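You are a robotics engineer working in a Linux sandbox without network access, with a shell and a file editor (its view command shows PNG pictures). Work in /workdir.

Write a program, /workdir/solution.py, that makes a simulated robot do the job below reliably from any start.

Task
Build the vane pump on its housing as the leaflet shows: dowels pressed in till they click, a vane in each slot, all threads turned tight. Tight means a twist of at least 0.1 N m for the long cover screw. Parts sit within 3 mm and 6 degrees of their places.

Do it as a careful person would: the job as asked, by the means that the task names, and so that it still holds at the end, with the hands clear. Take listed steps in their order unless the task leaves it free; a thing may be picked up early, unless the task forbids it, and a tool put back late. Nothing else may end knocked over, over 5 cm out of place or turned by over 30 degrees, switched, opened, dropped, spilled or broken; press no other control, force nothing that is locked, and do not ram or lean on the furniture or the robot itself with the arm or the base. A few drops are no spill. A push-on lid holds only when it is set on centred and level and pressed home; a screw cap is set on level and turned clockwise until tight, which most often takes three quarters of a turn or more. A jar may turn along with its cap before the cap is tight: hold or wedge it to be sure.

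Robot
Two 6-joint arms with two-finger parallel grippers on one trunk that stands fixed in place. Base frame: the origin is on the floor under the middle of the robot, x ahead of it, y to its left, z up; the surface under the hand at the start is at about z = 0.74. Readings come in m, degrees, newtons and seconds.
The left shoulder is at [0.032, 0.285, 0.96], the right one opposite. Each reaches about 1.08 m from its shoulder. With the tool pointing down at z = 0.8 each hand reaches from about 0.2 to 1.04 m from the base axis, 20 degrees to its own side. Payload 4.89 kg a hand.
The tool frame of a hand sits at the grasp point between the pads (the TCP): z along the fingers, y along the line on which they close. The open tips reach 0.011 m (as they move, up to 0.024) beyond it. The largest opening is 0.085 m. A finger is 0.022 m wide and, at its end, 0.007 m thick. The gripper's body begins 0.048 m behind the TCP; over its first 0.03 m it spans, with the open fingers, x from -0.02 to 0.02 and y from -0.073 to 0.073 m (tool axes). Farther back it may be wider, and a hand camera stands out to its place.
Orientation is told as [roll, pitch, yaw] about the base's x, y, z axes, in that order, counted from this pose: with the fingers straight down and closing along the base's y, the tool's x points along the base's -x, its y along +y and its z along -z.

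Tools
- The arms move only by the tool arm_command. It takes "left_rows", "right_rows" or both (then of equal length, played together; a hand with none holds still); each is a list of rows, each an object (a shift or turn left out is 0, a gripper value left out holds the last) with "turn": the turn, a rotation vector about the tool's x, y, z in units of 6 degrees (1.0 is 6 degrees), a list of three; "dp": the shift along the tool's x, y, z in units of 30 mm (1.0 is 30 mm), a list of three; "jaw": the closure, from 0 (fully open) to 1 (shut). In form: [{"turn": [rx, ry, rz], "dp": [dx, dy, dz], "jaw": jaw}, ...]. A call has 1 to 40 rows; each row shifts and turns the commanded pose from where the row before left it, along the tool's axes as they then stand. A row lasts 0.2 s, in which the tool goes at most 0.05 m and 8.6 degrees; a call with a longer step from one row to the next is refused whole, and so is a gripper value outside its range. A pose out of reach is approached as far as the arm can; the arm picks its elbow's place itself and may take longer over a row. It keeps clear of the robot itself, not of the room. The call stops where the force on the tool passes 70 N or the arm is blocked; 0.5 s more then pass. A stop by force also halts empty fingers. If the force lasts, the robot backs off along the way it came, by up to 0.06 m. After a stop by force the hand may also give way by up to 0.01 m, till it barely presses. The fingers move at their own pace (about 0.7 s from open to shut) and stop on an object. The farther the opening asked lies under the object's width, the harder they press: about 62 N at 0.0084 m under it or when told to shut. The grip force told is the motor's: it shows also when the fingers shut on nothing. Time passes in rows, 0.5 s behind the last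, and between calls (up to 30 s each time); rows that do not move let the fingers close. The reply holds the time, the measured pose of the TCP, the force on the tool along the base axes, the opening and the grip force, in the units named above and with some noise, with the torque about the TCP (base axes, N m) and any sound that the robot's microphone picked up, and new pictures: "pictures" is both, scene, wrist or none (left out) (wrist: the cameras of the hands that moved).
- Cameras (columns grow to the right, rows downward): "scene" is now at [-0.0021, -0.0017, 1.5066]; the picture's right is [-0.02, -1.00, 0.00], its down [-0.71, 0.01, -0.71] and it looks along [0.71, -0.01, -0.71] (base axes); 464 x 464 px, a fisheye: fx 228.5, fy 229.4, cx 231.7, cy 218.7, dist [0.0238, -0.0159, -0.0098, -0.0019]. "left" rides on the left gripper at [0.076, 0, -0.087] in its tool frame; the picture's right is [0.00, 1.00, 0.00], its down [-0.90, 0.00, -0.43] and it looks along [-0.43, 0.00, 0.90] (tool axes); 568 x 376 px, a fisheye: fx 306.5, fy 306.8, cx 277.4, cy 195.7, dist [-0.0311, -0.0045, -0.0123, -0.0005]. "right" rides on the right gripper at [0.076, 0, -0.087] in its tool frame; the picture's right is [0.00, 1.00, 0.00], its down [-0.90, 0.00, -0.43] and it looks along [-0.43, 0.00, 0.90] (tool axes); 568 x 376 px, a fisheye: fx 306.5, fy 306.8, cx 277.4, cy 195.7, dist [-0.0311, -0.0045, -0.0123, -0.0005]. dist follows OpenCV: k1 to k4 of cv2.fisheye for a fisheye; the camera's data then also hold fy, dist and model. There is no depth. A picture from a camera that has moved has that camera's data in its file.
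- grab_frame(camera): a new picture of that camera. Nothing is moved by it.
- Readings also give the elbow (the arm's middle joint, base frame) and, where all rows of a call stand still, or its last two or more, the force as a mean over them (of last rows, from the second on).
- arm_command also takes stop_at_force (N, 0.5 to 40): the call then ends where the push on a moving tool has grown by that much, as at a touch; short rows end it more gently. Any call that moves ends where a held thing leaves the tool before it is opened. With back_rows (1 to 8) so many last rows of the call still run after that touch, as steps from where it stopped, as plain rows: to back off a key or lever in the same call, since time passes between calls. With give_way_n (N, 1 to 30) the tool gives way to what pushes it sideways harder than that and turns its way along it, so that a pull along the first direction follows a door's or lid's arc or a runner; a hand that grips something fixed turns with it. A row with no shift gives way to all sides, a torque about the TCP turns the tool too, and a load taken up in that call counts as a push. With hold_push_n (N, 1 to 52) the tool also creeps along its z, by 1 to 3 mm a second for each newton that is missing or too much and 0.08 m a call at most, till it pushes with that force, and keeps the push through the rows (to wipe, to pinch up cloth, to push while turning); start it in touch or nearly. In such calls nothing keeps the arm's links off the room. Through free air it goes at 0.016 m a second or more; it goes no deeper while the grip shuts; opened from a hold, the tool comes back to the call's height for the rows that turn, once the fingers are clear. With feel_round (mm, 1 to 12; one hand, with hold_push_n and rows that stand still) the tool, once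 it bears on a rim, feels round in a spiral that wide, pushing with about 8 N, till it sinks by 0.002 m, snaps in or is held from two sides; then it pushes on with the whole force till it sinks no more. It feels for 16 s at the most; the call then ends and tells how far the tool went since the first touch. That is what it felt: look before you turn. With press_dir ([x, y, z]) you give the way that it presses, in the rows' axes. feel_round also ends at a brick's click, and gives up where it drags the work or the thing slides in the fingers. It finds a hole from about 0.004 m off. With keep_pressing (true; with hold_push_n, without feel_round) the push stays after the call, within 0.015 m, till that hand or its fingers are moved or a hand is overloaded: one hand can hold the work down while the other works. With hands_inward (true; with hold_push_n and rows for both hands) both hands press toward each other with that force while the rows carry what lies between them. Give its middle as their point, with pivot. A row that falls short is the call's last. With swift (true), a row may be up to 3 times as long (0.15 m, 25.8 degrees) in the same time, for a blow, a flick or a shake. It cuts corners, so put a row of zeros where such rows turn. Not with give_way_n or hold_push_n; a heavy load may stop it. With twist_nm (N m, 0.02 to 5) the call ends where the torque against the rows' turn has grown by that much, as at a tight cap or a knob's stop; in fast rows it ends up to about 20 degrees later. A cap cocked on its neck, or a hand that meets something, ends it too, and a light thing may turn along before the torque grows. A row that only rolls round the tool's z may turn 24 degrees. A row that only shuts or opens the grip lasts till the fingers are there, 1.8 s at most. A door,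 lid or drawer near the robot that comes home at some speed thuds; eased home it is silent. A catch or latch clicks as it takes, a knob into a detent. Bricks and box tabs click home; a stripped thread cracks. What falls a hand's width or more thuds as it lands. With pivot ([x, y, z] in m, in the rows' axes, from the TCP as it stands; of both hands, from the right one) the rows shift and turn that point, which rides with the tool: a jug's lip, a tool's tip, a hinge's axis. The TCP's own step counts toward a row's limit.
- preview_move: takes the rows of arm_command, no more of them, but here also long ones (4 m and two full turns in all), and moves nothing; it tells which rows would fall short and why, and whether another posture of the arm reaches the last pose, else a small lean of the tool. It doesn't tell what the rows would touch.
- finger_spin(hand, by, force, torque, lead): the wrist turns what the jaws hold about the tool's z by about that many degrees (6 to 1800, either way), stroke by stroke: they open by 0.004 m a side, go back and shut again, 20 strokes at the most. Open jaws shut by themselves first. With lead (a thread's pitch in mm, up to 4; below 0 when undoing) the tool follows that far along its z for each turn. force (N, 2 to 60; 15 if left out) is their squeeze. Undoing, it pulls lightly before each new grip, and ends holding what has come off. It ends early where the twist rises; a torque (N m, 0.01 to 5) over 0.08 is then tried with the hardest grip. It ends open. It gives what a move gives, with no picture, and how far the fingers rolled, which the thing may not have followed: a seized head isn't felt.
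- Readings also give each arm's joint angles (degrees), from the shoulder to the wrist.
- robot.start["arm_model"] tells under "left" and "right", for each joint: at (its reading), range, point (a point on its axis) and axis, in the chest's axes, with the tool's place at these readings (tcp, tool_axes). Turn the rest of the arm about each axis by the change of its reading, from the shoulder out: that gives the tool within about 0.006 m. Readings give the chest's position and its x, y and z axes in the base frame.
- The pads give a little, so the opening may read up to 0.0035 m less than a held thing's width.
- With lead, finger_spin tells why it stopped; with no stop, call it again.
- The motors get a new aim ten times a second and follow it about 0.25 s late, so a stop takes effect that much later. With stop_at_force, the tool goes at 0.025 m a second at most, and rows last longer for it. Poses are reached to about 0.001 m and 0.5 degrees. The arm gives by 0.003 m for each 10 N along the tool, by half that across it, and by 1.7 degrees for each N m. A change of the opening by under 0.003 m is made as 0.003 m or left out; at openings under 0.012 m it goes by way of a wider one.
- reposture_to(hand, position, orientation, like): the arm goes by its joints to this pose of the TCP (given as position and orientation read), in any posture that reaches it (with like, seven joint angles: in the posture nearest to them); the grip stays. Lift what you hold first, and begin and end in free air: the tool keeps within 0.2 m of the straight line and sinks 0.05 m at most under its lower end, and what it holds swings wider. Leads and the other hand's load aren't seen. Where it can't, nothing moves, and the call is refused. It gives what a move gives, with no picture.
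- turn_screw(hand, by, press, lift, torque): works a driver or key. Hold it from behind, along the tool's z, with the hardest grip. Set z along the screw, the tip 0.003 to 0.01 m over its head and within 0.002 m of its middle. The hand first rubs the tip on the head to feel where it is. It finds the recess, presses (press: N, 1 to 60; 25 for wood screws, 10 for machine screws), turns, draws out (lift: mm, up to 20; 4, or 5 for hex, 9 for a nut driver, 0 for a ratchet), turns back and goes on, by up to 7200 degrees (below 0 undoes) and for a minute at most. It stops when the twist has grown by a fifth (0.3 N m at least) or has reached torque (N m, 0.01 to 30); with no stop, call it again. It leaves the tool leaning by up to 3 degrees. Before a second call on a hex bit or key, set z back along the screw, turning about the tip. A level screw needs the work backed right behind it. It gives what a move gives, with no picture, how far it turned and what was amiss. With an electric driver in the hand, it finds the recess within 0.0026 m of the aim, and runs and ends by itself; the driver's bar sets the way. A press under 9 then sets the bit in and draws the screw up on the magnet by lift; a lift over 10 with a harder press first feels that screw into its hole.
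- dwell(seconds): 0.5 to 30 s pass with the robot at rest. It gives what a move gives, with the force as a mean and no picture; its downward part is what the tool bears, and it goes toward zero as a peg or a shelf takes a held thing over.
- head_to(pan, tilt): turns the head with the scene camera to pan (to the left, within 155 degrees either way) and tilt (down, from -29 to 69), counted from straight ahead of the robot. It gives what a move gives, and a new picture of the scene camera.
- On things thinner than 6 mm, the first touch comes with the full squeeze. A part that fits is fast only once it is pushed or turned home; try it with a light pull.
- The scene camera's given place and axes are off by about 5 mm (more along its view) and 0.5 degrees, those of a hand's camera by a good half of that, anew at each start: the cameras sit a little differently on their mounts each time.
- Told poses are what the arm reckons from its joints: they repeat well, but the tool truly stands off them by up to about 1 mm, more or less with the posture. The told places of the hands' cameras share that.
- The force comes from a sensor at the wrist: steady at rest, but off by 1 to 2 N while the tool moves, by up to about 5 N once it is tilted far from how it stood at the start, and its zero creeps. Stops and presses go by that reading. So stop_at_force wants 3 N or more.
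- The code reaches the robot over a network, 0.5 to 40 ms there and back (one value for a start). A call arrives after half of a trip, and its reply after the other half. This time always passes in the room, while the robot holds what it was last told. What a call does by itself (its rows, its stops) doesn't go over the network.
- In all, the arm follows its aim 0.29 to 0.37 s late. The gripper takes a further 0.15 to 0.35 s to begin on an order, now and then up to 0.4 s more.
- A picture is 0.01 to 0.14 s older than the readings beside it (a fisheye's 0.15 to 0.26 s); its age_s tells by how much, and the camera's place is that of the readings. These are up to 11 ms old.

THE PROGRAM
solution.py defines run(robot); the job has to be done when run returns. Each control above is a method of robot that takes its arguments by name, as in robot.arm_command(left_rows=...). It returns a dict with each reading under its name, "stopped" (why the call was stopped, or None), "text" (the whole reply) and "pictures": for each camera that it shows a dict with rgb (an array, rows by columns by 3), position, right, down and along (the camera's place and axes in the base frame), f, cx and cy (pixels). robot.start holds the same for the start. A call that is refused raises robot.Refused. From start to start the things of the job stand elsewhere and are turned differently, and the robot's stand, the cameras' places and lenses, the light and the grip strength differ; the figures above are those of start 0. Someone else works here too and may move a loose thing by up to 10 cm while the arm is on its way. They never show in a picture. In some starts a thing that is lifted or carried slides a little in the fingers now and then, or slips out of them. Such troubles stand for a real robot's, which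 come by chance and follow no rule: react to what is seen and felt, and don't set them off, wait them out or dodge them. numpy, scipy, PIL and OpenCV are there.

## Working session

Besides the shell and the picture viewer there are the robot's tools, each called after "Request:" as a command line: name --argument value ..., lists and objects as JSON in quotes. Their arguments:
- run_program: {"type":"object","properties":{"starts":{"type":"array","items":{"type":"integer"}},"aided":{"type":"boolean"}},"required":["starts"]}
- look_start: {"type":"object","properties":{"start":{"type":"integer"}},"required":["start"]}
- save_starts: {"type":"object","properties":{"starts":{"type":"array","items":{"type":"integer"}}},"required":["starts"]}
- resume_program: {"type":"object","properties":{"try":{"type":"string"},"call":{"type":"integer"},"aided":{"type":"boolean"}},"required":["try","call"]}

Start 0 reads:
time: 0.0
left_position: [0.647, 0.1597, 1.0022]
left_orientation: [0.0, 0.0, 0.0]
left_contact_force: [0.0, 0.0, 0.0]
left_wrist_torque: [0.0, 0.0, 0.0]
left_opening: 0.0852
left_gripper_force: 0.1
left_joint angles: [11.9, 21.0, 0.0, 85.7, 106.7, 90.0, 11.8]
left_elbow: [0.2078, 0.382, 1.357]
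right_position: [0.5972, -0.3796, 0.9962]
right_orientation: [0.0, 0.1, 0.1]
right_contact_force: [0.0, 0.0, 0.0]
right_wrist_torque: [0.0, 0.0, 0.0]
right_opening: 0.0852
right_gripper_force: 0.0
right_joint angles: [-10.1, 7.7, 0.0, 103.6, 111.3, 90.1, -10.2]
right_elbow: [0.1179, -0.4229, 1.3808]
chest position: [0.0, -0.0002, 0.9598]
chest axes: [[1.0, 0.0, 0.0], [0.0, 1.0, 0.0], [0.0, 0.0, 1.0]]
head pan, tilt: [-1.2, 44.9]
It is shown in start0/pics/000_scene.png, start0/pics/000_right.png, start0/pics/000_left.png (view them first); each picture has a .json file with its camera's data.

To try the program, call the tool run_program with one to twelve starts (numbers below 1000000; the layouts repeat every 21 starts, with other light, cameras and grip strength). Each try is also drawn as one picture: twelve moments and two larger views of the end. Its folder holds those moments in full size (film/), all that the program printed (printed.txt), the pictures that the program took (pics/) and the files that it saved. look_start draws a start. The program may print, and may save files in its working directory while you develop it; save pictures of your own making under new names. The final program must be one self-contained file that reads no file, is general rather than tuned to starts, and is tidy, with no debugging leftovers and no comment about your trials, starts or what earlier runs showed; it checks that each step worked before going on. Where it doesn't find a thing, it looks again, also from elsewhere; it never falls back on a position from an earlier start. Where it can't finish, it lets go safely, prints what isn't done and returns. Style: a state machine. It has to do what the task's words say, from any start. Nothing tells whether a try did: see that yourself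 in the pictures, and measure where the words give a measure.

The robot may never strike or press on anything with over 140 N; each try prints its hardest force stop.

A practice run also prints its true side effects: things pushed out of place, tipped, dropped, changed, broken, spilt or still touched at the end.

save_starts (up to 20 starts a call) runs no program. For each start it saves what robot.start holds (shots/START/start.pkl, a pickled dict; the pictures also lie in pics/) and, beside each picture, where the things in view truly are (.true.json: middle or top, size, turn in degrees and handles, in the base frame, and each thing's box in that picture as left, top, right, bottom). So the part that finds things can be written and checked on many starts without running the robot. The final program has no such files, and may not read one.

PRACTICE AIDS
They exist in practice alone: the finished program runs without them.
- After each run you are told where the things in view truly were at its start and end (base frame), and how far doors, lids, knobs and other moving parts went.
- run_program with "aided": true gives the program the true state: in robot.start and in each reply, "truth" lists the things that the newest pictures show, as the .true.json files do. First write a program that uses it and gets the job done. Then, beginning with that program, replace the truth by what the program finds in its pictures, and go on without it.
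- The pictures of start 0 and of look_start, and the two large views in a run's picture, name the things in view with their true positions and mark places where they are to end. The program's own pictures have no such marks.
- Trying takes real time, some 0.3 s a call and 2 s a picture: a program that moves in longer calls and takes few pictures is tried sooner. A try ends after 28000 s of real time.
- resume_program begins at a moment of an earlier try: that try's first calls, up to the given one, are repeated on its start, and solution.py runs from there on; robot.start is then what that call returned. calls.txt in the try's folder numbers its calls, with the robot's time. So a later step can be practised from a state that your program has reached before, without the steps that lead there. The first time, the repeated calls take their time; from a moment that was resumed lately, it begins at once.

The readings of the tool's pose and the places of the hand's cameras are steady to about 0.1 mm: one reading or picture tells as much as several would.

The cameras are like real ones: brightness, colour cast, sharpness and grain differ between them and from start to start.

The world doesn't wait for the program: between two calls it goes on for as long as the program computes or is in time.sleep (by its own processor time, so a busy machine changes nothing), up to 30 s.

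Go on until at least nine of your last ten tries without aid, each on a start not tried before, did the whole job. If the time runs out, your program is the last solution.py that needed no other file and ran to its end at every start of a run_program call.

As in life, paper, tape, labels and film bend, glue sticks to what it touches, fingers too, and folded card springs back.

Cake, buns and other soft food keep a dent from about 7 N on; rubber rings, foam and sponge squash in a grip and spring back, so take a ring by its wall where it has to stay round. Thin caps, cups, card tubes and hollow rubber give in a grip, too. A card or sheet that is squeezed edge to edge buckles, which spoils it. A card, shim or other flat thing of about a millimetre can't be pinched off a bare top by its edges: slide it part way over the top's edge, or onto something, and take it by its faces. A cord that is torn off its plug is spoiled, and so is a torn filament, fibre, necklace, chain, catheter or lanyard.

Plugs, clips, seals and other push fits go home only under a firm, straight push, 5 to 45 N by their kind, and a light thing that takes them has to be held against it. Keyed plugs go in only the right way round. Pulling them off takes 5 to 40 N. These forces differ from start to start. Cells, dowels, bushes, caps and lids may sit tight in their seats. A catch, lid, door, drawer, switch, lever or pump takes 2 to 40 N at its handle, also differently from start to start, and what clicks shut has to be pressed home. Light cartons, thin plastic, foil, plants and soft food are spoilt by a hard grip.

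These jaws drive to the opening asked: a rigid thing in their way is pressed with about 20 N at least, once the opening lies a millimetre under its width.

```bash
cd /workdir; ls -laR . | head -60; cat start0/pics/*.json
```

```text
.:
total 16
drwxr-xr-x  4 agent agent 4096 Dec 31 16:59 .
drwxr-xr-x 22 root  root  4096 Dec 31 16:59 ..
drwxr-xr-x  2 agent agent 4096 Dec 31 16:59 pics
drwxr-xr-x  3 agent agent 4096 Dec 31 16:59 start0

./pics:
total 8
drwxr-xr-x 2 agent agent 4096 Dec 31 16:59 .
drwxr-xr-x 4 agent agent 4096 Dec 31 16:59 ..

./start0:
total 12
drwxr-xr-x 3 agent agent 4096 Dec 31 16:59 .
drwxr-xr-x 4 agent agent 4096 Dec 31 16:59 ..
drwxr-xr-x 2 agent agent 4096 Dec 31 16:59 pics

./start0/pics:
total 916
drwxr-xr-x 2 agent agent   4096 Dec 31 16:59 .
drwxr-xr-x 3 agent agent   4096 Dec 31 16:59 ..
-rw-r--r-- 1 agent agent    272 Jan  1  1970 000_left.json
-rw-r--r-- 1 agent agent 285102 Jan  1  1970 000_left.png
-rw-r--r-- 1 agent agent    276 Jan  1  1970 000_right.json
-rw-r--r-- 1 agent agent 273369 Jan  1  1970 000_right.png
-rw-r--r-- 1 agent agent    279 Jan  1  1970 000_scene.json
-rw-r--r-- 1 agent agent 352579 Jan  1  1970 000_scene.png
{"position": [0.5703, 0.1595, 1.0884], "right": [0.0004, 1.0, -0.001], "down": [0.9043, 0.0001, 0.427], "along": [0.427, -0.0011, -0.9043], "f": 306.5, "cx": 277.4, "cy": 195.7, "fy": 306.8, "dist": [-0.0311, -0.0045, -0.0123, -0.0005], "model": "fisheye", "age_s": 0.246}{"position": [0.5211, -0.3799, 1.0838], "right": [-0.002, 1.0, -0.0015], "down": [0.9049, 0.0024, 0.4255], "along": [0.4255, -0.0006, -0.9049], "f": 306.5, "cx": 277.4, "cy": 195.7, "fy": 306.8, "dist": [-0.0311, -0.0045, -0.0123, -0.0005], "model": "fisheye", "age_s": 0.156}{"position": [-0.0021, -0.0017, 1.5066], "right": [-0.0202, -0.9998, 0.0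], "down": [-0.7062, 0.0143, -0.7078], "along": [0.7077, -0.0143, -0.7064], "f": 228.5, "cx": 231.7, "cy": 218.7, "fy": 229.4, "dist": [0.0238, -0.0159, -0.0098, -0.0019], "model": "fisheye", "age_s": 0.173}
```

View /workdir/start0/pics/000_scene.png

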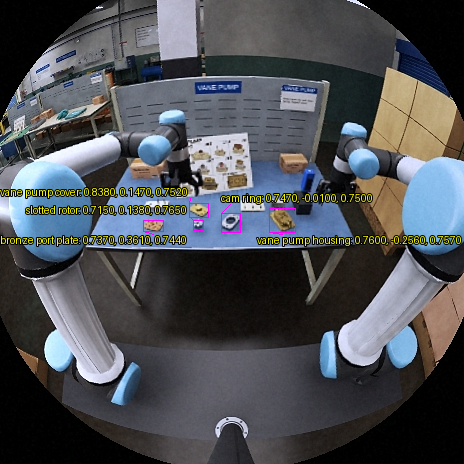

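View /workdir/start0/pics/000_right.png

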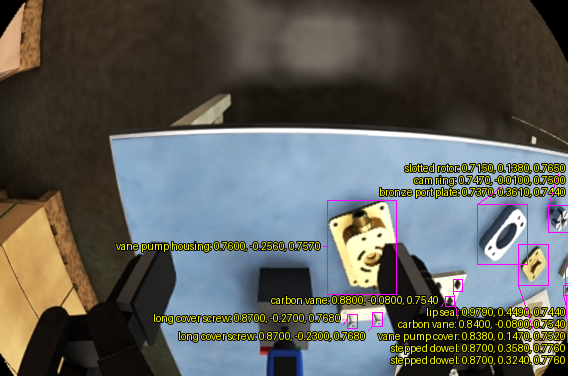

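View /workdir/start0/pics/000_left.png

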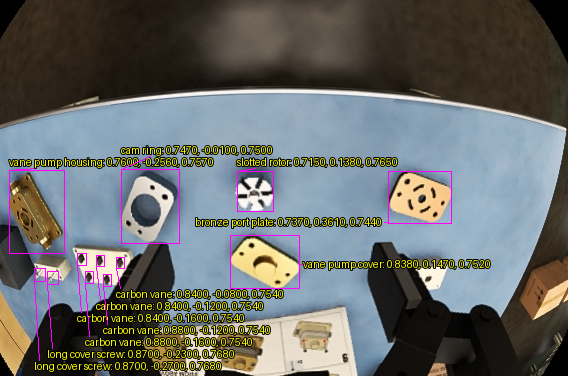

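Request:
save_starts --starts '[0,1,2,3,4,5,6,7,8,9,10,11,12,13,14,15,16,17,18,19]'

```text
shots/0: start.pkl, pics/000_scene.true.json, pics/000_right.true.json, pics/000_left.true.json
shots/1: start.pkl, pics/000_scene.true.json, pics/000_right.true.json, pics/000_left.true.json
shots/2: start.pkl, pics/000_scene.true.json, pics/000_right.true.json, pics/000_left.true.json
shots/3: start.pkl, pics/000_scene.true.json, pics/000_right.true.json, pics/000_left.true.json
shots/4: start.pkl, pics/000_scene.true.json, pics/000_right.true.json, pics/000_left.true.json
shots/5: start.pkl, pics/000_scene.true.json, pics/000_right.true.json, pics/000_left.true.json
shots/6: start.pkl, pics/000_scene.true.json, pics/000_right.true.json, pics/000_left.true.json
shots/7: start.pkl, pics/000_scene.true.json, pics/000_right.true.json, pics/000_left.true.json
shots/8: start.pkl, pics/000_scene.true.json, pics/000_right.true.json, pics/000_left.true.json
shots/9: start.pkl, pics/000_scene.true.json, pics/000_right.true.json, pics/000_left.true.json
shots/10: start.pkl, pics/000_scene.true.json, pics/000_right.true.json, pics/000_left.true.json
shots/11: start.pkl, pics/000_scene.true.json, pics/000_right.true.json, pics/000_left.true.json
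shots/12: start.pkl, pics/000_scene.true.json, pics/000_right.true.json, pics/000_left.true.json
shots/13: start.pkl, pics/000_scene.true.json, pics/000_right.true.json, pics/000_left.true.json
shots/14: start.pkl, pics/000_scene.true.json, pics/000_right.true.json, pics/000_left.true.json
shots/15: start.pkl, pics/000_scene.true.json, pics/000_right.true.json, pics/000_left.true.json
shots/16: start.pkl, pics/000_scene.true.json, pics/000_right.true.json, pics/000_left.true.json
shots/17: start.pkl, pics/000_scene.true.json, pics/000_right.true.json, pics/000_left.true.json
shots/18: start.pkl, pics/000_scene.true.json, pics/000_right.true.json, pics/000_left.true.json
shots/19: start.pkl, pics/000_scene.true.json, pics/000_right.true.json, pics/000_left.true.json
```

Request:
look_start --start 1

```text
time: 0.0
left_position: [0.7202, 0.3149, 1.0109]
left_orientation: [0.0, 0.0, 0.0]
left_contact_force: [0.0, 0.0, 0.0]
left_wrist_torque: [0.0, 0.0, 0.0]
left_opening: 0.0853
left_gripper_force: 0.1
left_joint angles: [-2.5, 24.2, 0.0, 79.7, 104.0, 90.0, -2.5]
left_elbow: [0.235, 0.4209, 1.348]
right_position: [0.518, -0.2134, 1.0841]
right_orientation: [-0.1, 0.1, 0.1]
right_contact_force: [0.0, 0.0, 0.0]
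right_wrist_torque: [0.0, 0.0, 0.0]
right_opening: 0.0853
right_gripper_force: 0.0
right_joint angles: [8.8, -0.4, 0.0, 99.0, 98.5, 90.1, 8.7]
right_elbow: [0.056, -0.4141, 1.3849]
chest position: [-0.0001, -0.0001, 0.9601]
chest axes: [[1.0, 0.0, 0.0], [0.0, 1.0, 0.0], [0.0, 0.0, 1.0]]
head pan, tilt: [-1.3, 43.1]
pictures: runs/002_start1/pics/000_scene.png, runs/002_start1/pics/000_right.png, runs/002_start1/pics/000_left.png
```

```bash
cd /workdir; for f in shots/0/pics/*.true.json; do echo $f; cat $f; echo; done; python3 -c "
import pickle
s=pickle.load(open('shots/0/start.pkl','rb'))
for k,v in s.items():
    if k=='pictures':
        for c,p in v.items(): print(c,{a:(b if a!='rgb' else b.shape) for a,b in p.items()})
    else: print(k,':',v)
"; nproc; free -g; python3 -c "import cv2,scipy,numpy;print(cv2.__version__,scipy.__version__,numpy.__version__)"; python3 --version; pip list 2>/dev/null
```

```text
shots/0/pics/000_left.true.json
{"time_s": 0.0, "things": [{"name": "vane pump housing", "centre": [0.76, -0.256, 0.757], "size": [0.13, 0.08, 0.034], "yaw": -158.0, "tilt": 0, "foot_top_z": [0.74, 0.774], "box": [9, 170, 64, 253]}, {"name": "lip seal", "centre": [0.979, 0.449, 0.744], "size": [0.024, 0.024, 0.008], "yaw": 163.0, "tilt": 0, "foot_top_z": [0.74, 0.748]}, {"name": "bronze port plate", "centre": [0.737, 0.361, 0.744], "size": [0.092, 0.058, 0.008], "yaw": -107.0, "tilt": 0, "foot_top_z": [0.74, 0.748], "box": [388, 171, 451, 223]}, {"name": "cam ring", "centre": [0.747, -0.01, 0.75], "size": [0.092, 0.058, 0.02], "yaw": -33.0, "tilt": 0, "foot_top_z": [0.74, 0.76], "box": [121, 169, 179, 243]}, {"name": "slotted rotor", "centre": [0.715, 0.138, 0.765], "size": [0.041, 0.042, 0.051], "yaw": 98.0, "tilt": 0, "foot_top_z": [0.74, 0.791], "box": [237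, 171, 273, 211]}, {"name": "carbon vane", "centre": [0.84, -0.08, 0.754], "size": [0.012, 0.005, 0.02], "yaw": 0.0, "tilt": 0, "foot_top_z": [0.744, 0.764], "box": [116, 257, 124, 268]}, {"name": "carbon vane", "centre": [0.84, -0.12, 0.754], "size": [0.012, 0.005, 0.02], "yaw": 0.0, "tilt": 0, "foot_top_z": [0.744, 0.764], "box": [96, 255, 104, 266]}, {"name": "carbon vane", "centre": [0.84, -0.16, 0.754], "size": [0.012, 0.005, 0.02], "yaw": 0.0, "tilt": 0, "foot_top_z": [0.744, 0.764], "box": [77, 253, 86, 265]}, {"name": "carbon vane", "centre": [0.88, -0.08, 0.754], "size": [0.012, 0.005, 0.02], "yaw": 0.0, "tilt": 0, "foot_top_z": [0.744, 0.764]}, {"name": "carbon vane", "centre": [0.88, -0.12, 0.754], "size": [0.012, 0.005, 0.02], "yaw": 0.0, "tilt": 0, "foot_top_z": [0.744, 0.764], "box": [103, 274, 111, 286]}, {"name": "carbon vane", "centre": [0.88, -0.16, 0.754], "size": [0.012, 0.005, 0.02], "yaw": 0.0, "tilt": 0, "foot_top_z": [0.744, 0.764], "box": [85, 271, 93, 283]}, {"name": "vane pump cover", "centre": [0.838, 0.147, 0.752], "size": [0.092, 0.058, 0.024], "yaw": -127.0, "tilt": 0, "foot_top_z": [0.74, 0.764], "box": [230, 235, 299, 288]}, {"name": "stepped dowel", "centre": [0.87, 0.358, 0.776], "size": [0.008, 0.008, 0.046], "yaw": -90.0, "tilt": 0, "foot_top_z": [0.753, 0.799]}, {"name": "stepped dowel", "centre": [0.87, 0.324, 0.776], "size": [0.008, 0.008, 0.046], "yaw": -90.0, "tilt": 0, "foot_top_z": [0.753, 0.799]}, {"name": "long cover screw", "centre": [0.87, -0.23, 0.768], "size": [0.011, 0.011, 0.049], "yaw": -90.0, "tilt": 0, "foot_top_z": [0.744, 0.793], "box": [47, 271, 58, 284]}, {"name": "long cover screw", "centre": [0.87, -0.27, 0.768], "size": [0.011, 0.011, 0.049], "yaw": -90.0, "tilt": 0, "foot_top_z": [0.744, 0.793], "box": [34, 268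, 45, 281]}]}
shots/0/pics/000_right.true.json
{"time_s": 0.0, "things": [{"name": "vane pump housing", "centre": [0.76, -0.256, 0.757], "size": [0.13, 0.08, 0.034], "yaw": -158.0, "tilt": 0, "foot_top_z": [0.74, 0.774], "box": [327, 200, 396, 294]}, {"name": "lip seal", "centre": [0.979, 0.449, 0.744], "size": [0.024, 0.024, 0.008], "yaw": 163.0, "tilt": 0, "foot_top_z": [0.74, 0.748], "box": [563, 285, 570, 295]}, {"name": "bronze port plate", "centre": [0.737, 0.361, 0.744], "size": [0.092, 0.058, 0.008], "yaw": -107.0, "tilt": 0, "foot_top_z": [0.74, 0.748], "box": [579, 202, 596, 232]}, {"name": "cam ring", "centre": [0.747, -0.01, 0.75], "size": [0.092, 0.058, 0.02], "yaw": -33.0, "tilt": 0, "foot_top_z": [0.74, 0.76], "box": [477, 204, 527, 264]}, {"name": "slotted rotor", "centre": [0.715, 0.138, 0.765], "size": [0.041, 0.042, 0.051], "yaw": 98.0, "tilt": 0, "foot_top_z": [0.74, 0.791], "box": [548, 205, 568, 232]}, {"name": "carbon vane", "centre": [0.84, -0.08, 0.754], "size": [0.012, 0.005, 0.02], "yaw": 0.0, "tilt": 0, "foot_top_z": [0.744, 0.764], "box": [453, 279, 462, 291]}, {"name": "carbon vane", "centre": [0.84, -0.12, 0.754], "size": [0.012, 0.005, 0.02], "yaw": 0.0, "tilt": 0, "foot_top_z": [0.744, 0.764]}, {"name": "carbon vane", "centre": [0.84, -0.16, 0.754], "size": [0.012, 0.005, 0.02], "yaw": 0.0, "tilt": 0, "foot_top_z": [0.744, 0.764]}, {"name": "carbon vane", "centre": [0.88, -0.08, 0.754], "size": [0.012, 0.005, 0.02], "yaw": 0.0, "tilt": 0, "foot_top_z": [0.744, 0.764], "box": [445, 296, 454, 306]}, {"name": "carbon vane", "centre": [0.88, -0.12, 0.754], "size": [0.012, 0.005, 0.02], "yaw": 0.0, "tilt": 0, "foot_top_z": [0.744, 0.764]}, {"name": "carbon vane", "centre": [0.88, -0.16, 0.754], "size": [0.012, 0.005, 0.02], "yaw": 0.0, "tilt":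 0, "foot_top_z": [0.744, 0.764]}, {"name": "vane pump cover", "centre": [0.838, 0.147, 0.752], "size": [0.092, 0.058, 0.024], "yaw": -127.0, "tilt": 0, "foot_top_z": [0.74, 0.764], "box": [518, 244, 548, 285]}, {"name": "stepped dowel", "centre": [0.87, 0.358, 0.776], "size": [0.008, 0.008, 0.046], "yaw": -90.0, "tilt": 0, "foot_top_z": [0.753, 0.799], "box": [570, 262, 582, 281]}, {"name": "stepped dowel", "centre": [0.87, 0.324, 0.776], "size": [0.008, 0.008, 0.046], "yaw": -90.0, "tilt": 0, "foot_top_z": [0.753, 0.799], "box": [565, 265, 577, 283]}, {"name": "long cover screw", "centre": [0.87, -0.23, 0.768], "size": [0.011, 0.011, 0.049], "yaw": -90.0, "tilt": 0, "foot_top_z": [0.744, 0.793], "box": [372, 312, 382, 326]}, {"name": "long cover screw", "centre": [0.87, -0.27, 0.768], "size": [0.011, 0.011, 0.049], "yaw": -90.0, "tilt": 0, "foot_top_z": [0.744, 0.793], "box": [347, 314, 357, 328]}]}
shots/0/pics/000_scene.true.json
{"time_s": 0.0, "things": [{"name": "vane pump housing", "centre": [0.76, -0.256, 0.757], "size": [0.13, 0.08, 0.034], "yaw": -158.0, "tilt": 0, "foot_top_z": [0.74, 0.774], "box": [269, 208, 295, 232]}, {"name": "lip seal", "centre": [0.979, 0.449, 0.744], "size": [0.024, 0.024, 0.008], "yaw": 163.0, "tilt": 0, "foot_top_z": [0.74, 0.748]}, {"name": "bronze port plate", "centre": [0.737, 0.361, 0.744], "size": [0.092, 0.058, 0.008], "yaw": -107.0, "tilt": 0, "foot_top_z": [0.74, 0.748], "box": [143, 220, 163, 231]}, {"name": "cam ring", "centre": [0.747, -0.01, 0.75], "size": [0.092, 0.058, 0.02], "yaw": -33.0, "tilt": 0, "foot_top_z": [0.74, 0.76], "box": [221, 213, 240, 232]}, {"name": "slotted rotor", "centre": [0.715, 0.138, 0.765], "size": [0.041, 0.042, 0.051], "yaw": 98.0, "tilt": 0, "foot_top_z": [0.74, 0.791], "box": [193, 220, 203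, 230]}, {"name": "carbon vane", "centre": [0.84, -0.08, 0.754], "size": [0.012, 0.005, 0.02], "yaw": 0.0, "tilt": 0, "foot_top_z": [0.744, 0.764]}, {"name": "carbon vane", "centre": [0.84, -0.12, 0.754], "size": [0.012, 0.005, 0.02], "yaw": 0.0, "tilt": 0, "foot_top_z": [0.744, 0.764]}, {"name": "carbon vane", "centre": [0.84, -0.16, 0.754], "size": [0.012, 0.005, 0.02], "yaw": 0.0, "tilt": 0, "foot_top_z": [0.744, 0.764]}, {"name": "carbon vane", "centre": [0.88, -0.08, 0.754], "size": [0.012, 0.005, 0.02], "yaw": 0.0, "tilt": 0, "foot_top_z": [0.744, 0.764]}, {"name": "carbon vane", "centre": [0.88, -0.12, 0.754], "size": [0.012, 0.005, 0.02], "yaw": 0.0, "tilt": 0, "foot_top_z": [0.744, 0.764]}, {"name": "carbon vane", "centre": [0.88, -0.16, 0.754], "size": [0.012, 0.005, 0.02], "yaw": 0.0, "tilt": 0, "foot_top_z": [0.744, 0.764]}, {"name": "vane pump cover", "centre": [0.838, 0.147, 0.752], "size": [0.092, 0.058, 0.024], "yaw": -127.0, "tilt": 0, "foot_top_z": [0.74, 0.764], "box": [189, 203, 208, 217]}, {"name": "stepped dowel", "centre": [0.87, 0.358, 0.776], "size": [0.008, 0.008, 0.046], "yaw": -90.0, "tilt": 0, "foot_top_z": [0.753, 0.799]}, {"name": "stepped dowel", "centre": [0.87, 0.324, 0.776], "size": [0.008, 0.008, 0.046], "yaw": -90.0, "tilt": 0, "foot_top_z": [0.753, 0.799]}, {"name": "long cover screw", "centre": [0.87, -0.23, 0.768], "size": [0.011, 0.011, 0.049], "yaw": -90.0, "tilt": 0, "foot_top_z": [0.744, 0.793]}, {"name": "long cover screw", "centre": [0.87, -0.27, 0.768], "size": [0.011, 0.011, 0.049], "yaw": -90.0, "tilt": 0, "foot_top_z": [0.744, 0.793]}]}
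stopped : None
text : time: 0.0
left_position: [0.647, 0.1597, 1.0022]
left_orientation: [0.0, 0.0, 0.0]
left_contact_force: [0.0, 0.0, 0.0]
left_wrist_torque: [0.0, 0.0, 0.0]
left_opening: 0.0852
left_gripper_force: 0.1
left_joint angles: [11.9, 21.0, 0.0, 85.7, 106.7, 90.0, 11.8]
left_elbow: [0.2078, 0.382, 1.357]
right_position: [0.5972, -0.3796, 0.9962]
right_orientation: [0.0, 0.1, 0.1]
right_contact_force: [0.0, 0.0, 0.0]
right_wrist_torque: [0.0, 0.0, 0.0]
right_opening: 0.0852
right_gripper_force: 0.0
right_joint angles: [-10.1, 7.7, 0.0, 103.6, 111.3, 90.1, -10.2]
right_elbow: [0.1179, -0.4229, 1.3808]
chest position: [0.0, -0.0002, 0.9598]
chest axes: [[1.0, 0.0, 0.0], [0.0, 1.0, 0.0], [0.0, 0.0, 1.0]]
head pan, tilt: [-1.2, 44.9]
time : 0.0
left_position : [0.647, 0.1597, 1.0022]
left_orientation : [0.0, 0.0, 0.0]
left_contact_force : [0.0, 0.0, 0.0]
left_wrist_torque : [0.0, 0.0, 0.0]
left_opening : 0.0852
left_gripper_force : 0.1
left_joint angles : [11.9, 21.0, 0.0, 85.7, 106.7, 90.0, 11.8]
left_elbow : [0.2078, 0.382, 1.357]
right_position : [0.5972, -0.3796, 0.9962]
right_orientation : [0.0, 0.1, 0.1]
right_contact_force : [0.0, 0.0, 0.0]
right_wrist_torque : [0.0, 0.0, 0.0]
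right_opening : 0.0852
right_gripper_force : 0.0
right_joint angles : [-10.1, 7.7, 0.0, 103.6, 111.3, 90.1, -10.2]
right_elbow : [0.1179, -0.4229, 1.3808]
chest position : [0.0, -0.0002, 0.9598]
chest axes : [[1.0, 0.0, 0.0], [0.0, 1.0, 0.0], [0.0, 0.0, 1.0]]
head pan, tilt : [-1.2, 44.9]
scene {'position': array([-0.0021, -0.0017,  1.5066]), 'right': array([-0.0202, -0.9998,  0.    ]), 'down': array([-0.7062,  0.0143, -0.7078]), 'along': array([ 0.7077, -0.0143, -0.7064]), 'f': 228.5, 'cx': 231.7, 'cy': 218.7, 'fy': 229.4, 'dist': array([ 0.0238, -0.0159, -0.0098, -0.0019]), 'model': 'fisheye', 'age_s': 0.173, 'rgb': (464, 464, 3)}
right {'position': array([ 0.5211, -0.3799,  1.0838]), 'right': array([-0.002 ,  1.    , -0.0015]), 'down': array([0.9049, 0.0024, 0.4255]), 'along': array([ 4.255e-01, -6.000e-04, -9.049e-01]), 'f': 306.5, 'cx': 277.4, 'cy': 195.7, 'fy': 306.8, 'dist': array([-0.0311, -0.0045, -0.0123, -0.0005]), 'model': 'fisheye', 'age_s': 0.156, 'rgb': (376, 568, 3)}
left {'position': array([0.5703, 0.1595, 1.0884]), 'right': array([ 4.e-04,  1.e+00, -1.e-03]), 'down': array([9.043e-01, 1.000e-04, 4.270e-01]), 'along': array([ 0.427 , -0.0011, -0.9043]), 'f': 306.5, 'cx': 277.4, 'cy': 195.7, 'fy': 306.8, 'dist': array([-0.0311, -0.0045, -0.0123, -0.0005]), 'model': 'fisheye', 'age_s': 0.246, 'rgb': (376, 568, 3)}
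arm_model : {'left': {'at': [11.86, 21.02, 0.0, 85.7, 106.72, 89.98, 11.85], 'range': [[-170.0, 170.0], [-95.0, 112.0], [0.0, 0.0], [2.0, 164.0], [-66.0, 273.0], [-170.0, 170.0], [-175.0, 175.0]], 'point': [[0.06, 0.42, 0.0], [0.0317, 0.2849, 0.0], [0.0317, 0.2849, 0.0], [0.2077, 0.3818, 0.3967], [0.5752, 0.3047, 0.284], [0.5491, 0.1804, 0.284], [0.6469, 0.1598, 0.184]], 'axis': [[0.0, 0.0, -1.0], [0.2054, 0.9787, 0.0], [0.0, 0.0, 0.0], [0.2054, 0.9787, 0.0], [-0.2054, -0.9787, 0.0], [0.9787, -0.2054, 0.0001], [0.0, 0.0004, 1.0]], 'slides': [False, False, False, False, False, False, False], 'tcp': [0.647, 0.1598, 0.042], 'tool_axes': [[-1.0, 0.0001, 0.0], [0.0001, 1.0, -0.0004], [0.0, -0.0004, -1.0]]}, 'right': {'at': [-10.06, 7.75, 0.0, 103.63, 111.28, 90.06, -10.17], 'range': [[-170.0, 170.0], [-95.0, 112.0], [0.0, 0.0], [2.0, 164.0], [-66.0, 273.0], [-170.0, 170.0], [-175.0, 175.0]], 'point': [[0.06, -0.42, 0.0], [0.0841, -0.2841, 0.0], [0.0841, -0.2841, 0.0], [0.1176, -0.4231, 0.4211], [0.4771, -0.4869, 0.2783], [0.4993, -0.3618, 0.2783], [0.5975, -0.3794, 0.1781]], 'axis': [[0.0, 0.0, 1.0], [0.1747, 0.9846, 0.0], [0.0, 0.0, 0.0], [0.1747, 0.9846, 0.0], [-0.1747, -0.9846, 0.0], [-0.9846, 0.1747, 0.0016], [-0.0017, -0.0007, -1.0]], 'slides': [False, False, False, False, False, False, False], 'tcp': [0.5973, -0.3795, 0.0361], 'tool_axes': [[-1.0, -0.002, 0.0017], [-0.002, 1.0, -0.0007], [-0.0017, -0.0007, -1.0]]}}
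2
               total        used        free      shared  buff/cache   available
Mem:               3           0           3           0           0           3
Swap:              0           0           0
4.12.0 1.16.1 2.3.5
Python 3.13.15
```

View /workdir/runs/002_start1/pics/000_scene.png

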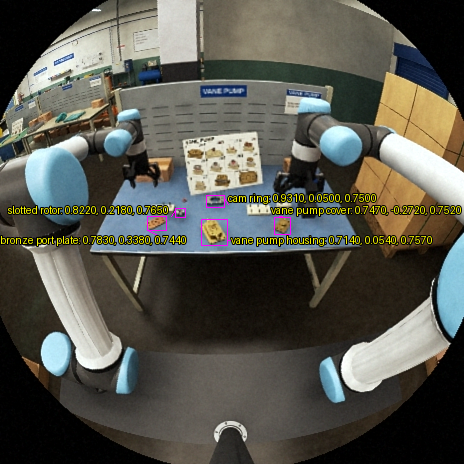

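View /workdir/runs/002_start1/pics/000_left.png

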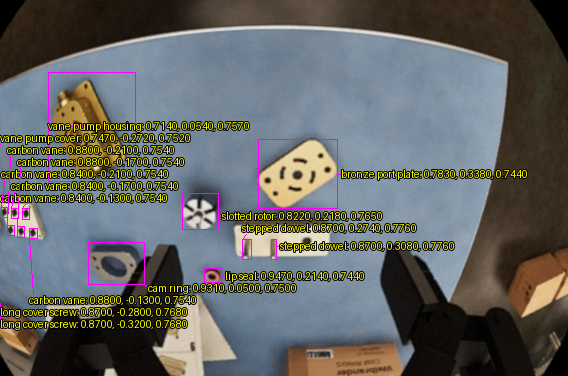

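```bash
cd /workdir; python3 -c "
import json,pickle
for s in range(20):
    al={}
    for c in ['scene','left','right']:
        t=json.load(open(f'shots/{s}/pics/000_{c}.true.json'))
        for x in t['things']:
            al[(x['name'],tuple(x['centre']))]=x
        ks=[k for k in t if k not in ('time_s','things')]
    st=pickle.load(open(f'shots/{s}/start.pkl','rb'))
    print('== start',s,ks,st['left_position'],st['right_position'],st['chest position'])
    for (n,c),x in al.items():
        if n=='carbon vane': continue
        print('   ',n,c,x['size'],x['yaw'],x['tilt'],x['foot_top_z'],{k:v for k,v in x.items() if k not in('name','centre','size','yaw','tilt','foot_top_z','box')})
    print('    vanes',[(c[0],c[1],x['yaw']) for (n,c),x in al.items() if n=='carbon vane'])
"
```

```text
== start 0 [] [0.647, 0.1597, 1.0022] [0.5972, -0.3796, 0.9962] [0.0, -0.0002, 0.9598]
    vane pump housing (0.76, -0.256, 0.757) [0.13, 0.08, 0.034] -158.0 0 [0.74, 0.774] {}
    lip seal (0.979, 0.449, 0.744) [0.024, 0.024, 0.008] 163.0 0 [0.74, 0.748] {}
    bronze port plate (0.737, 0.361, 0.744) [0.092, 0.058, 0.008] -107.0 0 [0.74, 0.748] {}
    cam ring (0.747, -0.01, 0.75) [0.092, 0.058, 0.02] -33.0 0 [0.74, 0.76] {}
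    slotted rotor (0.715, 0.138, 0.765) [0.041, 0.042, 0.051] 98.0 0 [0.74, 0.791] {}
    vane pump cover (0.838, 0.147, 0.752) [0.092, 0.058, 0.024] -127.0 0 [0.74, 0.764] {}
    stepped dowel (0.87, 0.358, 0.776) [0.008, 0.008, 0.046] -90.0 0 [0.753, 0.799] {}
    stepped dowel (0.87, 0.324, 0.776) [0.008, 0.008, 0.046] -90.0 0 [0.753, 0.799] {}
    long cover screw (0.87, -0.23, 0.768) [0.011, 0.011, 0.049] -90.0 0 [0.744, 0.793] {}
    long cover screw (0.87, -0.27, 0.768) [0.011, 0.011, 0.049] -90.0 0 [0.744, 0.793] {}
    vanes [(0.84, -0.08, 0.0), (0.84, -0.12, 0.0), (0.84, -0.16, 0.0), (0.88, -0.08, 0.0), (0.88, -0.12, 0.0), (0.88, -0.16, 0.0)]
== start 1 [] [0.7202, 0.3149, 1.0109] [0.518, -0.2134, 1.0841] [-0.0001, -0.0001, 0.9601]
    vane pump housing (0.714, 0.054, 0.757) [0.13, 0.08, 0.034] 23.0 0 [0.74, 0.774] {}
    lip seal (0.947, 0.214, 0.744) [0.024, 0.024, 0.008] -56.0 0 [0.74, 0.748] {}
    bronze port plate (0.783, 0.338, 0.744) [0.092, 0.058, 0.008] 126.0 0 [0.74, 0.748] {}
    cam ring (0.931, 0.05, 0.75) [0.092, 0.058, 0.02] -85.0 0 [0.74, 0.76] {}
    slotted rotor (0.822, 0.218, 0.765) [0.041, 0.042, 0.051] 171.0 0 [0.74, 0.791] {}
    vane pump cover (0.747, -0.272, 0.752) [0.092, 0.058, 0.024] -33.0 0 [0.74, 0.764] {}
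    stepped dowel (0.87, 0.308, 0.776) [0.008, 0.008, 0.046] -90.0 0 [0.753, 0.799] {}
    stepped dowel (0.87, 0.274, 0.776) [0.008, 0.008, 0.046] -90.0 0 [0.753, 0.799] {}
    long cover screw (0.87, -0.28, 0.768) [0.011, 0.011, 0.049] -90.0 0 [0.744, 0.793] {}
    long cover screw (0.87, -0.32, 0.768) [0.011, 0.011, 0.049] -90.0 0 [0.744, 0.793] {}
    vanes [(0.84, -0.13, 0.0), (0.84, -0.17, 0.0), (0.84, -0.21, 0.0), (0.88, -0.13, 0.0), (0.88, -0.17, 0.0), (0.88, -0.21, 0.0)]
== start 2 [] [0.5907, 0.4035, 1.0053] [0.6823, -0.1869, 0.9977] [0.0, -0.0, 0.96]
    vane pump housing (0.736, 0.171, 0.757) [0.13, 0.08, 0.034] -129.0 0 [0.74, 0.774] {}
    lip seal (0.932, 0.435, 0.744) [0.024, 0.024, 0.008] -51.0 0 [0.74, 0.748] {}
    bronze port plate (0.749, 0.419, 0.744) [0.092, 0.058, 0.008] -26.0 0 [0.74, 0.748] {}
    cam ring (0.91, 0.226, 0.75) [0.092, 0.058, 0.02] 51.0 0 [0.74, 0.76] {}
    slotted rotor (0.805, 0.308, 0.765) [0.041, 0.042, 0.051] 17.0 0 [0.74, 0.791] {}
    vane pump cover (0.683, -0.135, 0.752) [0.092, 0.058, 0.024] -85.0 0 [0.74, 0.764] {}
    stepped dowel (0.87, 0.408, 0.776) [0.008, 0.008, 0.046] -90.0 0 [0.753, 0.799] {}
    stepped dowel (0.87, 0.374, 0.776) [0.008, 0.008, 0.046] -90.0 0 [0.753, 0.799] {}
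    long cover screw (0.87, -0.18, 0.768) [0.011, 0.011, 0.049] -90.0 0 [0.744, 0.793] {}
    long cover screw (0.87, -0.22, 0.768) [0.011, 0.011, 0.049] -90.0 0 [0.744, 0.793] {}
    vanes [(0.84, -0.03, 0.0), (0.84, -0.07, 0.0), (0.84, -0.11, 0.0), (0.88, -0.03, 0.0), (0.88, -0.07, 0.0), (0.88, -0.11, 0.0)]
== start 3 [] [0.5495, 0.2319, 0.9973] [0.5361, -0.1641, 1.0748] [0.0, -0.0, 0.9601]
    vane pump housing (0.809, 0.035, 0.757) [0.13, 0.08, 0.034] 125.0 0 [0.74, 0.774] {}
    lip seal (0.947, 0.083, 0.744) [0.024, 0.024, 0.008] 124.0 0 [0.74, 0.748] {}
    bronze port plate (0.942, 0.229, 0.744) [0.092, 0.058, 0.008] 95.0 0 [0.74, 0.748] {}
    cam ring (0.675, 0.291, 0.75) [0.092, 0.058, 0.02] 22.0 0 [0.74, 0.76] {}
    slotted rotor (0.71, 0.17, 0.765) [0.041, 0.042, 0.051] 32.0 0 [0.74, 0.791] {}
    vane pump cover (0.685, -0.141, 0.752) [0.092, 0.058, 0.024] -23.0 0 [0.74, 0.764] {}
    stepped dowel (0.87, 0.358, 0.776) [0.008, 0.008, 0.046] -90.0 0 [0.753, 0.799] {}
    stepped dowel (0.87, 0.324, 0.776) [0.008, 0.008, 0.046] -90.0 0 [0.753, 0.799] {}
    long cover screw (0.87, -0.23, 0.768) [0.011, 0.011, 0.049] -90.0 0 [0.744, 0.793] {}
    long cover screw (0.87, -0.27, 0.768) [0.011, 0.011, 0.049] -90.0 0 [0.744, 0.793] {}
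    electric cross screwdriver (0.85, -0.371, 0.899) [0.042, 0.042, 0.134] 0.0 0 [0.832, 0.966] {}
    vanes [(0.84, -0.08, 0.0), (0.84, -0.12, 0.0), (0.84, -0.16, 0.0), (0.88, -0.12, 0.0), (0.88, -0.16, 0.0)]
== start 4 [] [0.6536, 0.3694, 1.0022] [0.6473, -0.2421, 1.039] [0.0002, -0.0001, 0.96]
    vane pump housing (0.705, 0.167, 0.757) [0.13, 0.08, 0.034] -22.0 0 [0.74, 0.774] {}
    lip seal (0.652, -0.041, 0.744) [0.024, 0.024, 0.008] 88.0 0 [0.74, 0.748] {}
    bronze port plate (0.758, 0.298, 0.744) [0.092, 0.058, 0.008] 150.0 0 [0.74, 0.748] {}
    cam ring (0.923, 0.087, 0.75) [0.092, 0.058, 0.02] 150.0 0 [0.74, 0.76] {}
    slotted rotor (0.883, 0.28, 0.765) [0.041, 0.042, 0.051] -61.0 0 [0.74, 0.791] {}
    vane pump cover (0.747, -0.002, 0.752) [0.092, 0.058, 0.024] 7.0 0 [0.74, 0.764] {}
    stepped dowel (0.87, 0.408, 0.776) [0.008, 0.008, 0.046] -90.0 0 [0.753, 0.799] {}
    stepped dowel (0.87, 0.374, 0.776) [0.008, 0.008, 0.046] -90.0 0 [0.753, 0.799] {}
    long cover screw (0.87, -0.18, 0.768) [0.011, 0.011, 0.049] -90.0 0 [0.744, 0.793] {}
    long cover screw (0.87, -0.22, 0.768) [0.011, 0.011, 0.049] -90.0 0 [0.744, 0.793] {}
    vanes [(0.84, -0.03, 0.0), (0.84, -0.07, 0.0), (0.84, -0.11, 0.0), (0.88, -0.03, 0.0), (0.88, -0.07, 0.0), (0.88, -0.11, 0.0)]
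== start 5 [] [0.6543, 0.2424, 1.0831] [0.499, -0.2557, 1.0734] [-0.0, 0.0002, 0.96]
    vane pump housing (0.985, 0.011, 0.757) [0.13, 0.08, 0.034] -97.0 0 [0.74, 0.774] {}
    lip seal (1.085, 0.277, 0.744) [0.024, 0.024, 0.008] -157.0 0 [0.74, 0.748] {}
    bronze port plate (0.805, 0.267, 0.744) [0.092, 0.058, 0.008] -17.0 0 [0.74, 0.748] {}
    cam ring (0.852, 0.024, 0.75) [0.092, 0.058, 0.02] -77.0 0 [0.74, 0.76] {}
    slotted rotor (0.755, 0.006, 0.765) [0.041, 0.042, 0.051] 175.0 0 [0.74, 0.791] {}
    vane pump cover (0.772, -0.16, 0.752) [0.092, 0.058, 0.024] 87.0 0 [0.74, 0.764] {}
    stepped dowel (0.92, 0.258, 0.776) [0.008, 0.008, 0.046] -90.0 0 [0.753, 0.799] {}
    stepped dowel (0.92, 0.224, 0.776) [0.008, 0.008, 0.046] -90.0 0 [0.753, 0.799] {}
    long cover screw (0.92, -0.33, 0.768) [0.011, 0.011, 0.049] -90.0 0 [0.744, 0.793] {}
    long cover screw (0.92, -0.37, 0.768) [0.011, 0.011, 0.049] -90.0 0 [0.744, 0.793] {}
    vanes [(0.89, -0.18, 0.0), (0.89, -0.22, 0.0), (0.89, -0.26, 0.0), (0.93, -0.18, 0.0), (0.93, -0.22, 0.0), (0.93, -0.26, 0.0)]
== start 6 [] [0.645, 0.2196, 1.0787] [0.543, -0.241, 1.0728] [-0.0, 0.0, 0.9601]
    vane pump housing (0.847, -0.048, 0.757) [0.13, 0.08, 0.034] 14.0 0 [0.74, 0.774] {}
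    lip seal (0.719, -0.013, 0.744) [0.024, 0.024, 0.008] -121.0 0 [0.74, 0.748] {}
    bronze port plate (0.896, 0.134, 0.744) [0.092, 0.058, 0.008] 105.0 0 [0.74, 0.748] {}
    cam ring (0.743, 0.234, 0.75) [0.092, 0.058, 0.02] -98.0 0 [0.74, 0.76] {}
    slotted rotor (0.814, 0.076, 0.765) [0.041, 0.042, 0.051] 11.0 0 [0.74, 0.791] {}
    vane pump cover (0.822, -0.321, 0.752) [0.092, 0.058, 0.024] -178.0 0 [0.74, 0.764] {}
    stepped dowel (0.92, 0.308, 0.776) [0.008, 0.008, 0.046] -90.0 0 [0.753, 0.799] {}
    stepped dowel (0.92, 0.274, 0.776) [0.008, 0.008, 0.046] -90.0 0 [0.753, 0.799] {}
    long cover screw (0.92, -0.28, 0.768) [0.011, 0.011, 0.049] -90.0 0 [0.744, 0.793] {}
    long cover screw (0.92, -0.32, 0.768) [0.011, 0.011, 0.049] -90.0 0 [0.744, 0.793] {}
    vanes [(0.89, -0.13, 0.0), (0.89, -0.17, 0.0), (0.89, -0.21, 0.0), (0.93, -0.13, 0.0), (0.93, -0.17, 0.0), (0.93, -0.21, 0.0)]
== start 7 [] [0.5379, 0.1573, 1.0914] [0.5681, -0.2374, 1.0507] [-0.0, 0.0, 0.9599]
    vane pump housing (0.905, -0.055, 0.757) [0.13, 0.08, 0.034] -57.0 0 [0.74, 0.774] {}
    lip seal (0.91, 0.071, 0.744) [0.024, 0.024, 0.008] -67.0 0 [0.74, 0.748] {}
    bronze port plate (0.802, 0.309, 0.744) [0.092, 0.058, 0.008] 117.0 0 [0.74, 0.748] {}
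    cam ring (0.788, 0.094, 0.75) [0.092, 0.058, 0.02] -26.0 0 [0.74, 0.76] {}
    slotted rotor (0.96, 0.145, 0.765) [0.041, 0.042, 0.051] -141.0 0 [0.74, 0.791] {}
    vane pump cover (0.749, -0.28, 0.752) [0.092, 0.058, 0.024] -144.0 0 [0.74, 0.764] {}
    stepped dowel (0.92, 0.258, 0.776) [0.008, 0.008, 0.046] -90.0 0 [0.753, 0.799] {}
    stepped dowel (0.92, 0.224, 0.776) [0.008, 0.008, 0.046] -90.0 0 [0.753, 0.799] {}
    long cover screw (0.92, -0.33, 0.768) [0.011, 0.011, 0.049] -90.0 0 [0.744, 0.793] {}
    long cover screw (0.92, -0.37, 0.768) [0.011, 0.011, 0.049] -90.0 0 [0.744, 0.793] {}
    electric cross screwdriver (0.9, -0.471, 0.899) [0.042, 0.042, 0.134] 0.0 0 [0.832, 0.966] {}
    vanes [(0.89, -0.22, 0.0), (0.89, -0.26, 0.0), (0.93, -0.26, 0.0)]
== start 8 [] [0.5515, 0.1, 1.0743] [0.5662, -0.365, 1.0423] [-0.0, -0.0001, 0.9599]
    vane pump housing (0.742, -0.148, 0.757) [0.13, 0.08, 0.034] -7.0 0 [0.74, 0.774] {}
    lip seal (0.724, 0.215, 0.744) [0.024, 0.024, 0.008] -97.0 0 [0.74, 0.748] {}
    bronze port plate (0.897, 0.125, 0.744) [0.092, 0.058, 0.008] 113.0 0 [0.74, 0.748] {}
    cam ring (0.921, -0.04, 0.75) [0.092, 0.058, 0.02] 58.0 0 [0.74, 0.76] {}
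    slotted rotor (0.743, 0.15, 0.765) [0.041, 0.042, 0.051] 85.0 0 [0.74, 0.791] {}
    vane pump cover (0.947, -0.184, 0.752) [0.092, 0.058, 0.024] 63.0 0 [0.74, 0.764] {}
    stepped dowel (0.87, 0.258, 0.776) [0.008, 0.008, 0.046] -90.0 0 [0.753, 0.799] {}
    stepped dowel (0.87, 0.224, 0.776) [0.008, 0.008, 0.046] -90.0 0 [0.753, 0.799] {}
    long cover screw (0.87, -0.33, 0.768) [0.011, 0.011, 0.049] -90.0 0 [0.744, 0.793] {}
    long cover screw (0.87, -0.37, 0.768) [0.011, 0.011, 0.049] -90.0 0 [0.744, 0.793] {}
    electric cross screwdriver (0.85, -0.471, 0.899) [0.042, 0.042, 0.134] 0.0 0 [0.832, 0.966] {}Traceback (most recent call last):
  File "<string>", line 14, in <module>
    print('   ',n,c,x['size'],x['yaw'],x['tilt'],x['foot_top_z'],{k:v for k,v in x.items() if k not in('name','centre','size','yaw','tilt','foot_top_z','box')})
                    ~^^^^^^^^
KeyError: 'size'
```

```bash
cd /workdir; mkdir -p tools; cat > tools/truth.py <<'E'
import json,pickle
def truth(s):
    al={}
    for c in ['scene','left','right']:
        t=json.load(open(f'/workdir/shots/{s}/pics/000_{c}.true.json'))
        for x in t['things']:
            al[(x['name'],tuple(x.get('centre',x.get('top',[0]))))]=x
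    return list(al.values())
E
python3 -c "
import sys;sys.path.insert(0,'tools')
from truth import *
for s in range(20):
    T=truth(s)
    o=[]
    for x in T:
        if 'size' not in x: print('  ODD',s,x); continue
    d={}
    for x in T:
        if 'size' in x: d.setdefault(x['name'],[]).append(x)
    f=lambda n:' '.join('(%.2f,%.2f,%d)'%(x['centre'][0],x['centre'][1],x['yaw']) for x in d.get(n,[])[:1])
    print(s,'H',f('vane pump housing'),'S',f('lip seal'),'P',f('bronze port plate'),'C',f('cam ring'),'R',f('slotted rotor'),'Cv',f('vane pump cover'),'D',f('stepped dowel'),'Sc',f('long cover screw'),'V',f('carbon vane'),len(d.get('carbon vane',[])),'E',f('electric cross screwdriver'), set(d)-{'vane pump housing','lip seal','bronze port plate','cam ring','slotted rotor','vane pump cover','stepped dowel','long cover screw','carbon vane','electric cross screwdriver'})
"
```

```text
0 H (0.76,-0.26,-158) S (0.98,0.45,163) P (0.74,0.36,-107) C (0.75,-0.01,-33) R (0.71,0.14,98) Cv (0.84,0.15,-127) D (0.87,0.36,-90) Sc (0.87,-0.23,-90) V (0.84,-0.08,0) 6 E  set()
1 H (0.71,0.05,23) S (0.95,0.21,-56) P (0.78,0.34,126) C (0.93,0.05,-85) R (0.82,0.22,171) Cv (0.75,-0.27,-33) D (0.87,0.31,-90) Sc (0.87,-0.28,-90) V (0.84,-0.13,0) 6 E  set()
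2 H (0.74,0.17,-129) S (0.93,0.43,-51) P (0.75,0.42,-26) C (0.91,0.23,51) R (0.81,0.31,17) Cv (0.68,-0.14,-85) D (0.87,0.41,-90) Sc (0.87,-0.18,-90) V (0.84,-0.03,0) 6 E  set()
3 H (0.81,0.04,125) S (0.95,0.08,124) P (0.94,0.23,95) C (0.68,0.29,22) R (0.71,0.17,32) Cv (0.69,-0.14,-23) D (0.87,0.36,-90) Sc (0.87,-0.23,-90) V (0.84,-0.08,0) 5 E (0.85,-0.37,0) set()
4 H (0.70,0.17,-22) S (0.65,-0.04,88) P (0.76,0.30,150) C (0.92,0.09,150) R (0.88,0.28,-61) Cv (0.75,-0.00,7) D (0.87,0.41,-90) Sc (0.87,-0.18,-90) V (0.84,-0.03,0) 6 E  set()
5 H (0.98,0.01,-97) S (1.08,0.28,-157) P (0.81,0.27,-17) C (0.85,0.02,-77) R (0.76,0.01,175) Cv (0.77,-0.16,87) D (0.92,0.26,-90) Sc (0.92,-0.33,-90) V (0.89,-0.18,0) 6 E  set()
6 H (0.85,-0.05,14) S (0.72,-0.01,-121) P (0.90,0.13,105) C (0.74,0.23,-98) R (0.81,0.08,11) Cv (0.82,-0.32,-178) D (0.92,0.31,-90) Sc (0.92,-0.28,-90) V (0.89,-0.13,0) 6 E  set()
7 H (0.91,-0.06,-57) S (0.91,0.07,-67) P (0.80,0.31,117) C (0.79,0.09,-26) R (0.96,0.14,-141) Cv (0.75,-0.28,-144) D (0.92,0.26,-90) Sc (0.92,-0.33,-90) V (0.89,-0.22,0) 3 E (0.90,-0.47,0) set()
  ODD 8 {'name': 'way bar (green end pushed in: it drives in; red: o', 'centre': [0.85, -0.476, 0.848], 'moves': 'slides', 'axis': [0.0, -1.0, -0.01], 'now': 0.005, 'shut_open': [-0.005, 0.005], 'box': [183, 329, 219, 339]}
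  ODD 8 {'name': 'electric cross screwdriver shaft', 'centre': [0.85, -0.47, 0.795], 'moves': 'turns', 'axis': [0.0, -0.01, 1.0], 'pivot': [0.85, -0.47, 0.746], 'now': 0.0, 'shut_open': [0.0, 360.0], 'box': [204, 313, 212, 325]}
8 H (0.74,-0.15,-7) S (0.72,0.21,-97) P (0.90,0.12,113) C (0.92,-0.04,58) R (0.74,0.15,85) Cv (0.95,-0.18,63) D (0.87,0.26,-90) Sc (0.87,-0.33,-90) V (0.84,-0.22,0) 3 E (0.85,-0.47,0) set()
9 H (0.78,-0.06,-59) S (0.77,0.11,-157) P (0.92,0.01,50) C (0.83,0.40,-144) R (1.01,0.34,-19) Cv (0.78,-0.27,101) D (0.92,0.26,-90) Sc (0.92,-0.33,-90) V (0.89,-0.18,0) 6 E  set()
  ODD 10 {'name': 'way bar (green end pushed in: it drives in; red: o', 'centre': [0.9, -0.475, 0.848], 'moves': 'slides', 'axis': [0.0, -1.0, -0.01], 'now': 0.005, 'shut_open': [-0.005, 0.005]}
  ODD 10 {'name': 'electric cross screwdriver shaft', 'centre': [0.9, -0.47, 0.795], 'moves': 'turns', 'axis': [0.0, -0.01, 1.0], 'pivot': [0.9, -0.47, 0.746], 'now': 0.0, 'shut_open': [0.0, 360.0]}
10 H (0.76,-0.03,12) S (0.79,-0.13,159) P (0.94,0.00,-148) C (0.94,0.13,-100) R (0.81,0.28,-153) Cv (0.74,-0.30,158) D (0.92,0.26,-90) Sc (0.92,-0.33,-90) V  0 E (0.90,-0.47,0) set()
11 H (0.73,-0.11,-117) S (0.79,0.33,-141) P (1.01,0.38,129) C (0.86,0.08,14) R (0.67,0.08,91) Cv (0.70,-0.27,-5) D (0.87,0.26,-90) Sc (0.87,-0.33,-90) V (0.84,-0.18,0) 5 E (0.85,-0.47,0) set()
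  ODD 12 {'name': 'way bar (green end pushed in: it drives in; red: o', 'centre': [0.9, -0.375, 0.848], 'moves': 'slides', 'axis': [0.0, -1.0, -0.01], 'now': 0.005, 'shut_open': [-0.005, 0.005], 'box': [194, 307, 234, 317]}
  ODD 12 {'name': 'electric cross screwdriver shaft', 'centre': [0.9, -0.37, 0.795], 'moves': 'turns', 'axis': [0.0, -0.01, 1.0], 'pivot': [0.9, -0.37, 0.746], 'now': 0.0, 'shut_open': [0.0, 360.0], 'box': [218, 291, 224, 302]}
12 H (0.77,0.02,-24) S (1.00,-0.03,114) P (0.76,0.26,121) C (0.93,0.12,-101) R (1.01,0.03,88) Cv (0.76,-0.14,46) D (0.92,0.36,-90) Sc (0.92,-0.23,-90) V (0.89,-0.16,0) 2 E (0.90,-0.37,0) set()
13 H (0.87,0.09,19) S (0.97,0.27,-131) P (0.77,0.24,-76) C (0.68,-0.04,62) R (0.79,0.39,-170) Cv (0.75,-0.21,148) D (0.87,0.36,-90) Sc (0.87,-0.23,-90) V (0.84,-0.08,0) 6 E  set()
14 H (0.86,-0.02,-91) S (0.97,0.16,130) P (0.76,0.09,-176) C (0.88,0.13,92) R (0.69,0.29,47) Cv (0.68,-0.04,132) D (0.87,0.26,-90) Sc (0.87,-0.33,-90) V (0.84,-0.18,0) 6 E  set()
15 H (0.92,-0.10,18) S (0.73,-0.17,106) P (0.77,0.05,25) C (0.76,0.21,-27) R (0.93,0.03,84) Cv (0.99,-0.34,-66) D (0.87,0.26,-90) Sc (0.87,-0.33,-90) V (0.84,-0.18,0) 6 E  set()
16 H (0.75,0.24,-174) S (0.85,-0.05,-122) P (0.76,-0.10,-178) C (0.90,0.06,90) R (1.02,0.20,-18) Cv (0.76,-0.32,-152) D (0.87,0.26,-90) Sc (0.87,-0.33,-90) V (0.84,-0.18,0) 6 E  set()
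17 H (0.74,-0.08,-99) S (0.89,0.01,95) P (0.92,0.14,-111) C (0.70,0.28,-128) R (0.85,0.10,129) Cv (0.74,0.17,7) D (0.87,0.36,-90) Sc (0.87,-0.23,-90) V (0.84,-0.08,0) 6 E  set()
18 H (0.86,0.07,42) S (0.69,-0.13,-16) P (0.76,0.30,132) C (0.95,0.27,-78) R (1.04,0.45,53) Cv (0.69,0.12,-106) D (0.87,0.36,-90) Sc (0.87,-0.23,-90) V (0.84,-0.08,0) 6 E  set()
19 H (0.72,-0.40,32) S (0.87,0.02,100) P (0.73,0.09,9) C (0.93,-0.09,-162) R (0.72,0.27,4) Cv (0.75,-0.04,-18) D (0.87,0.21,-90) Sc (0.87,-0.38,-90) V (0.84,-0.23,0) 6 E  set()
```

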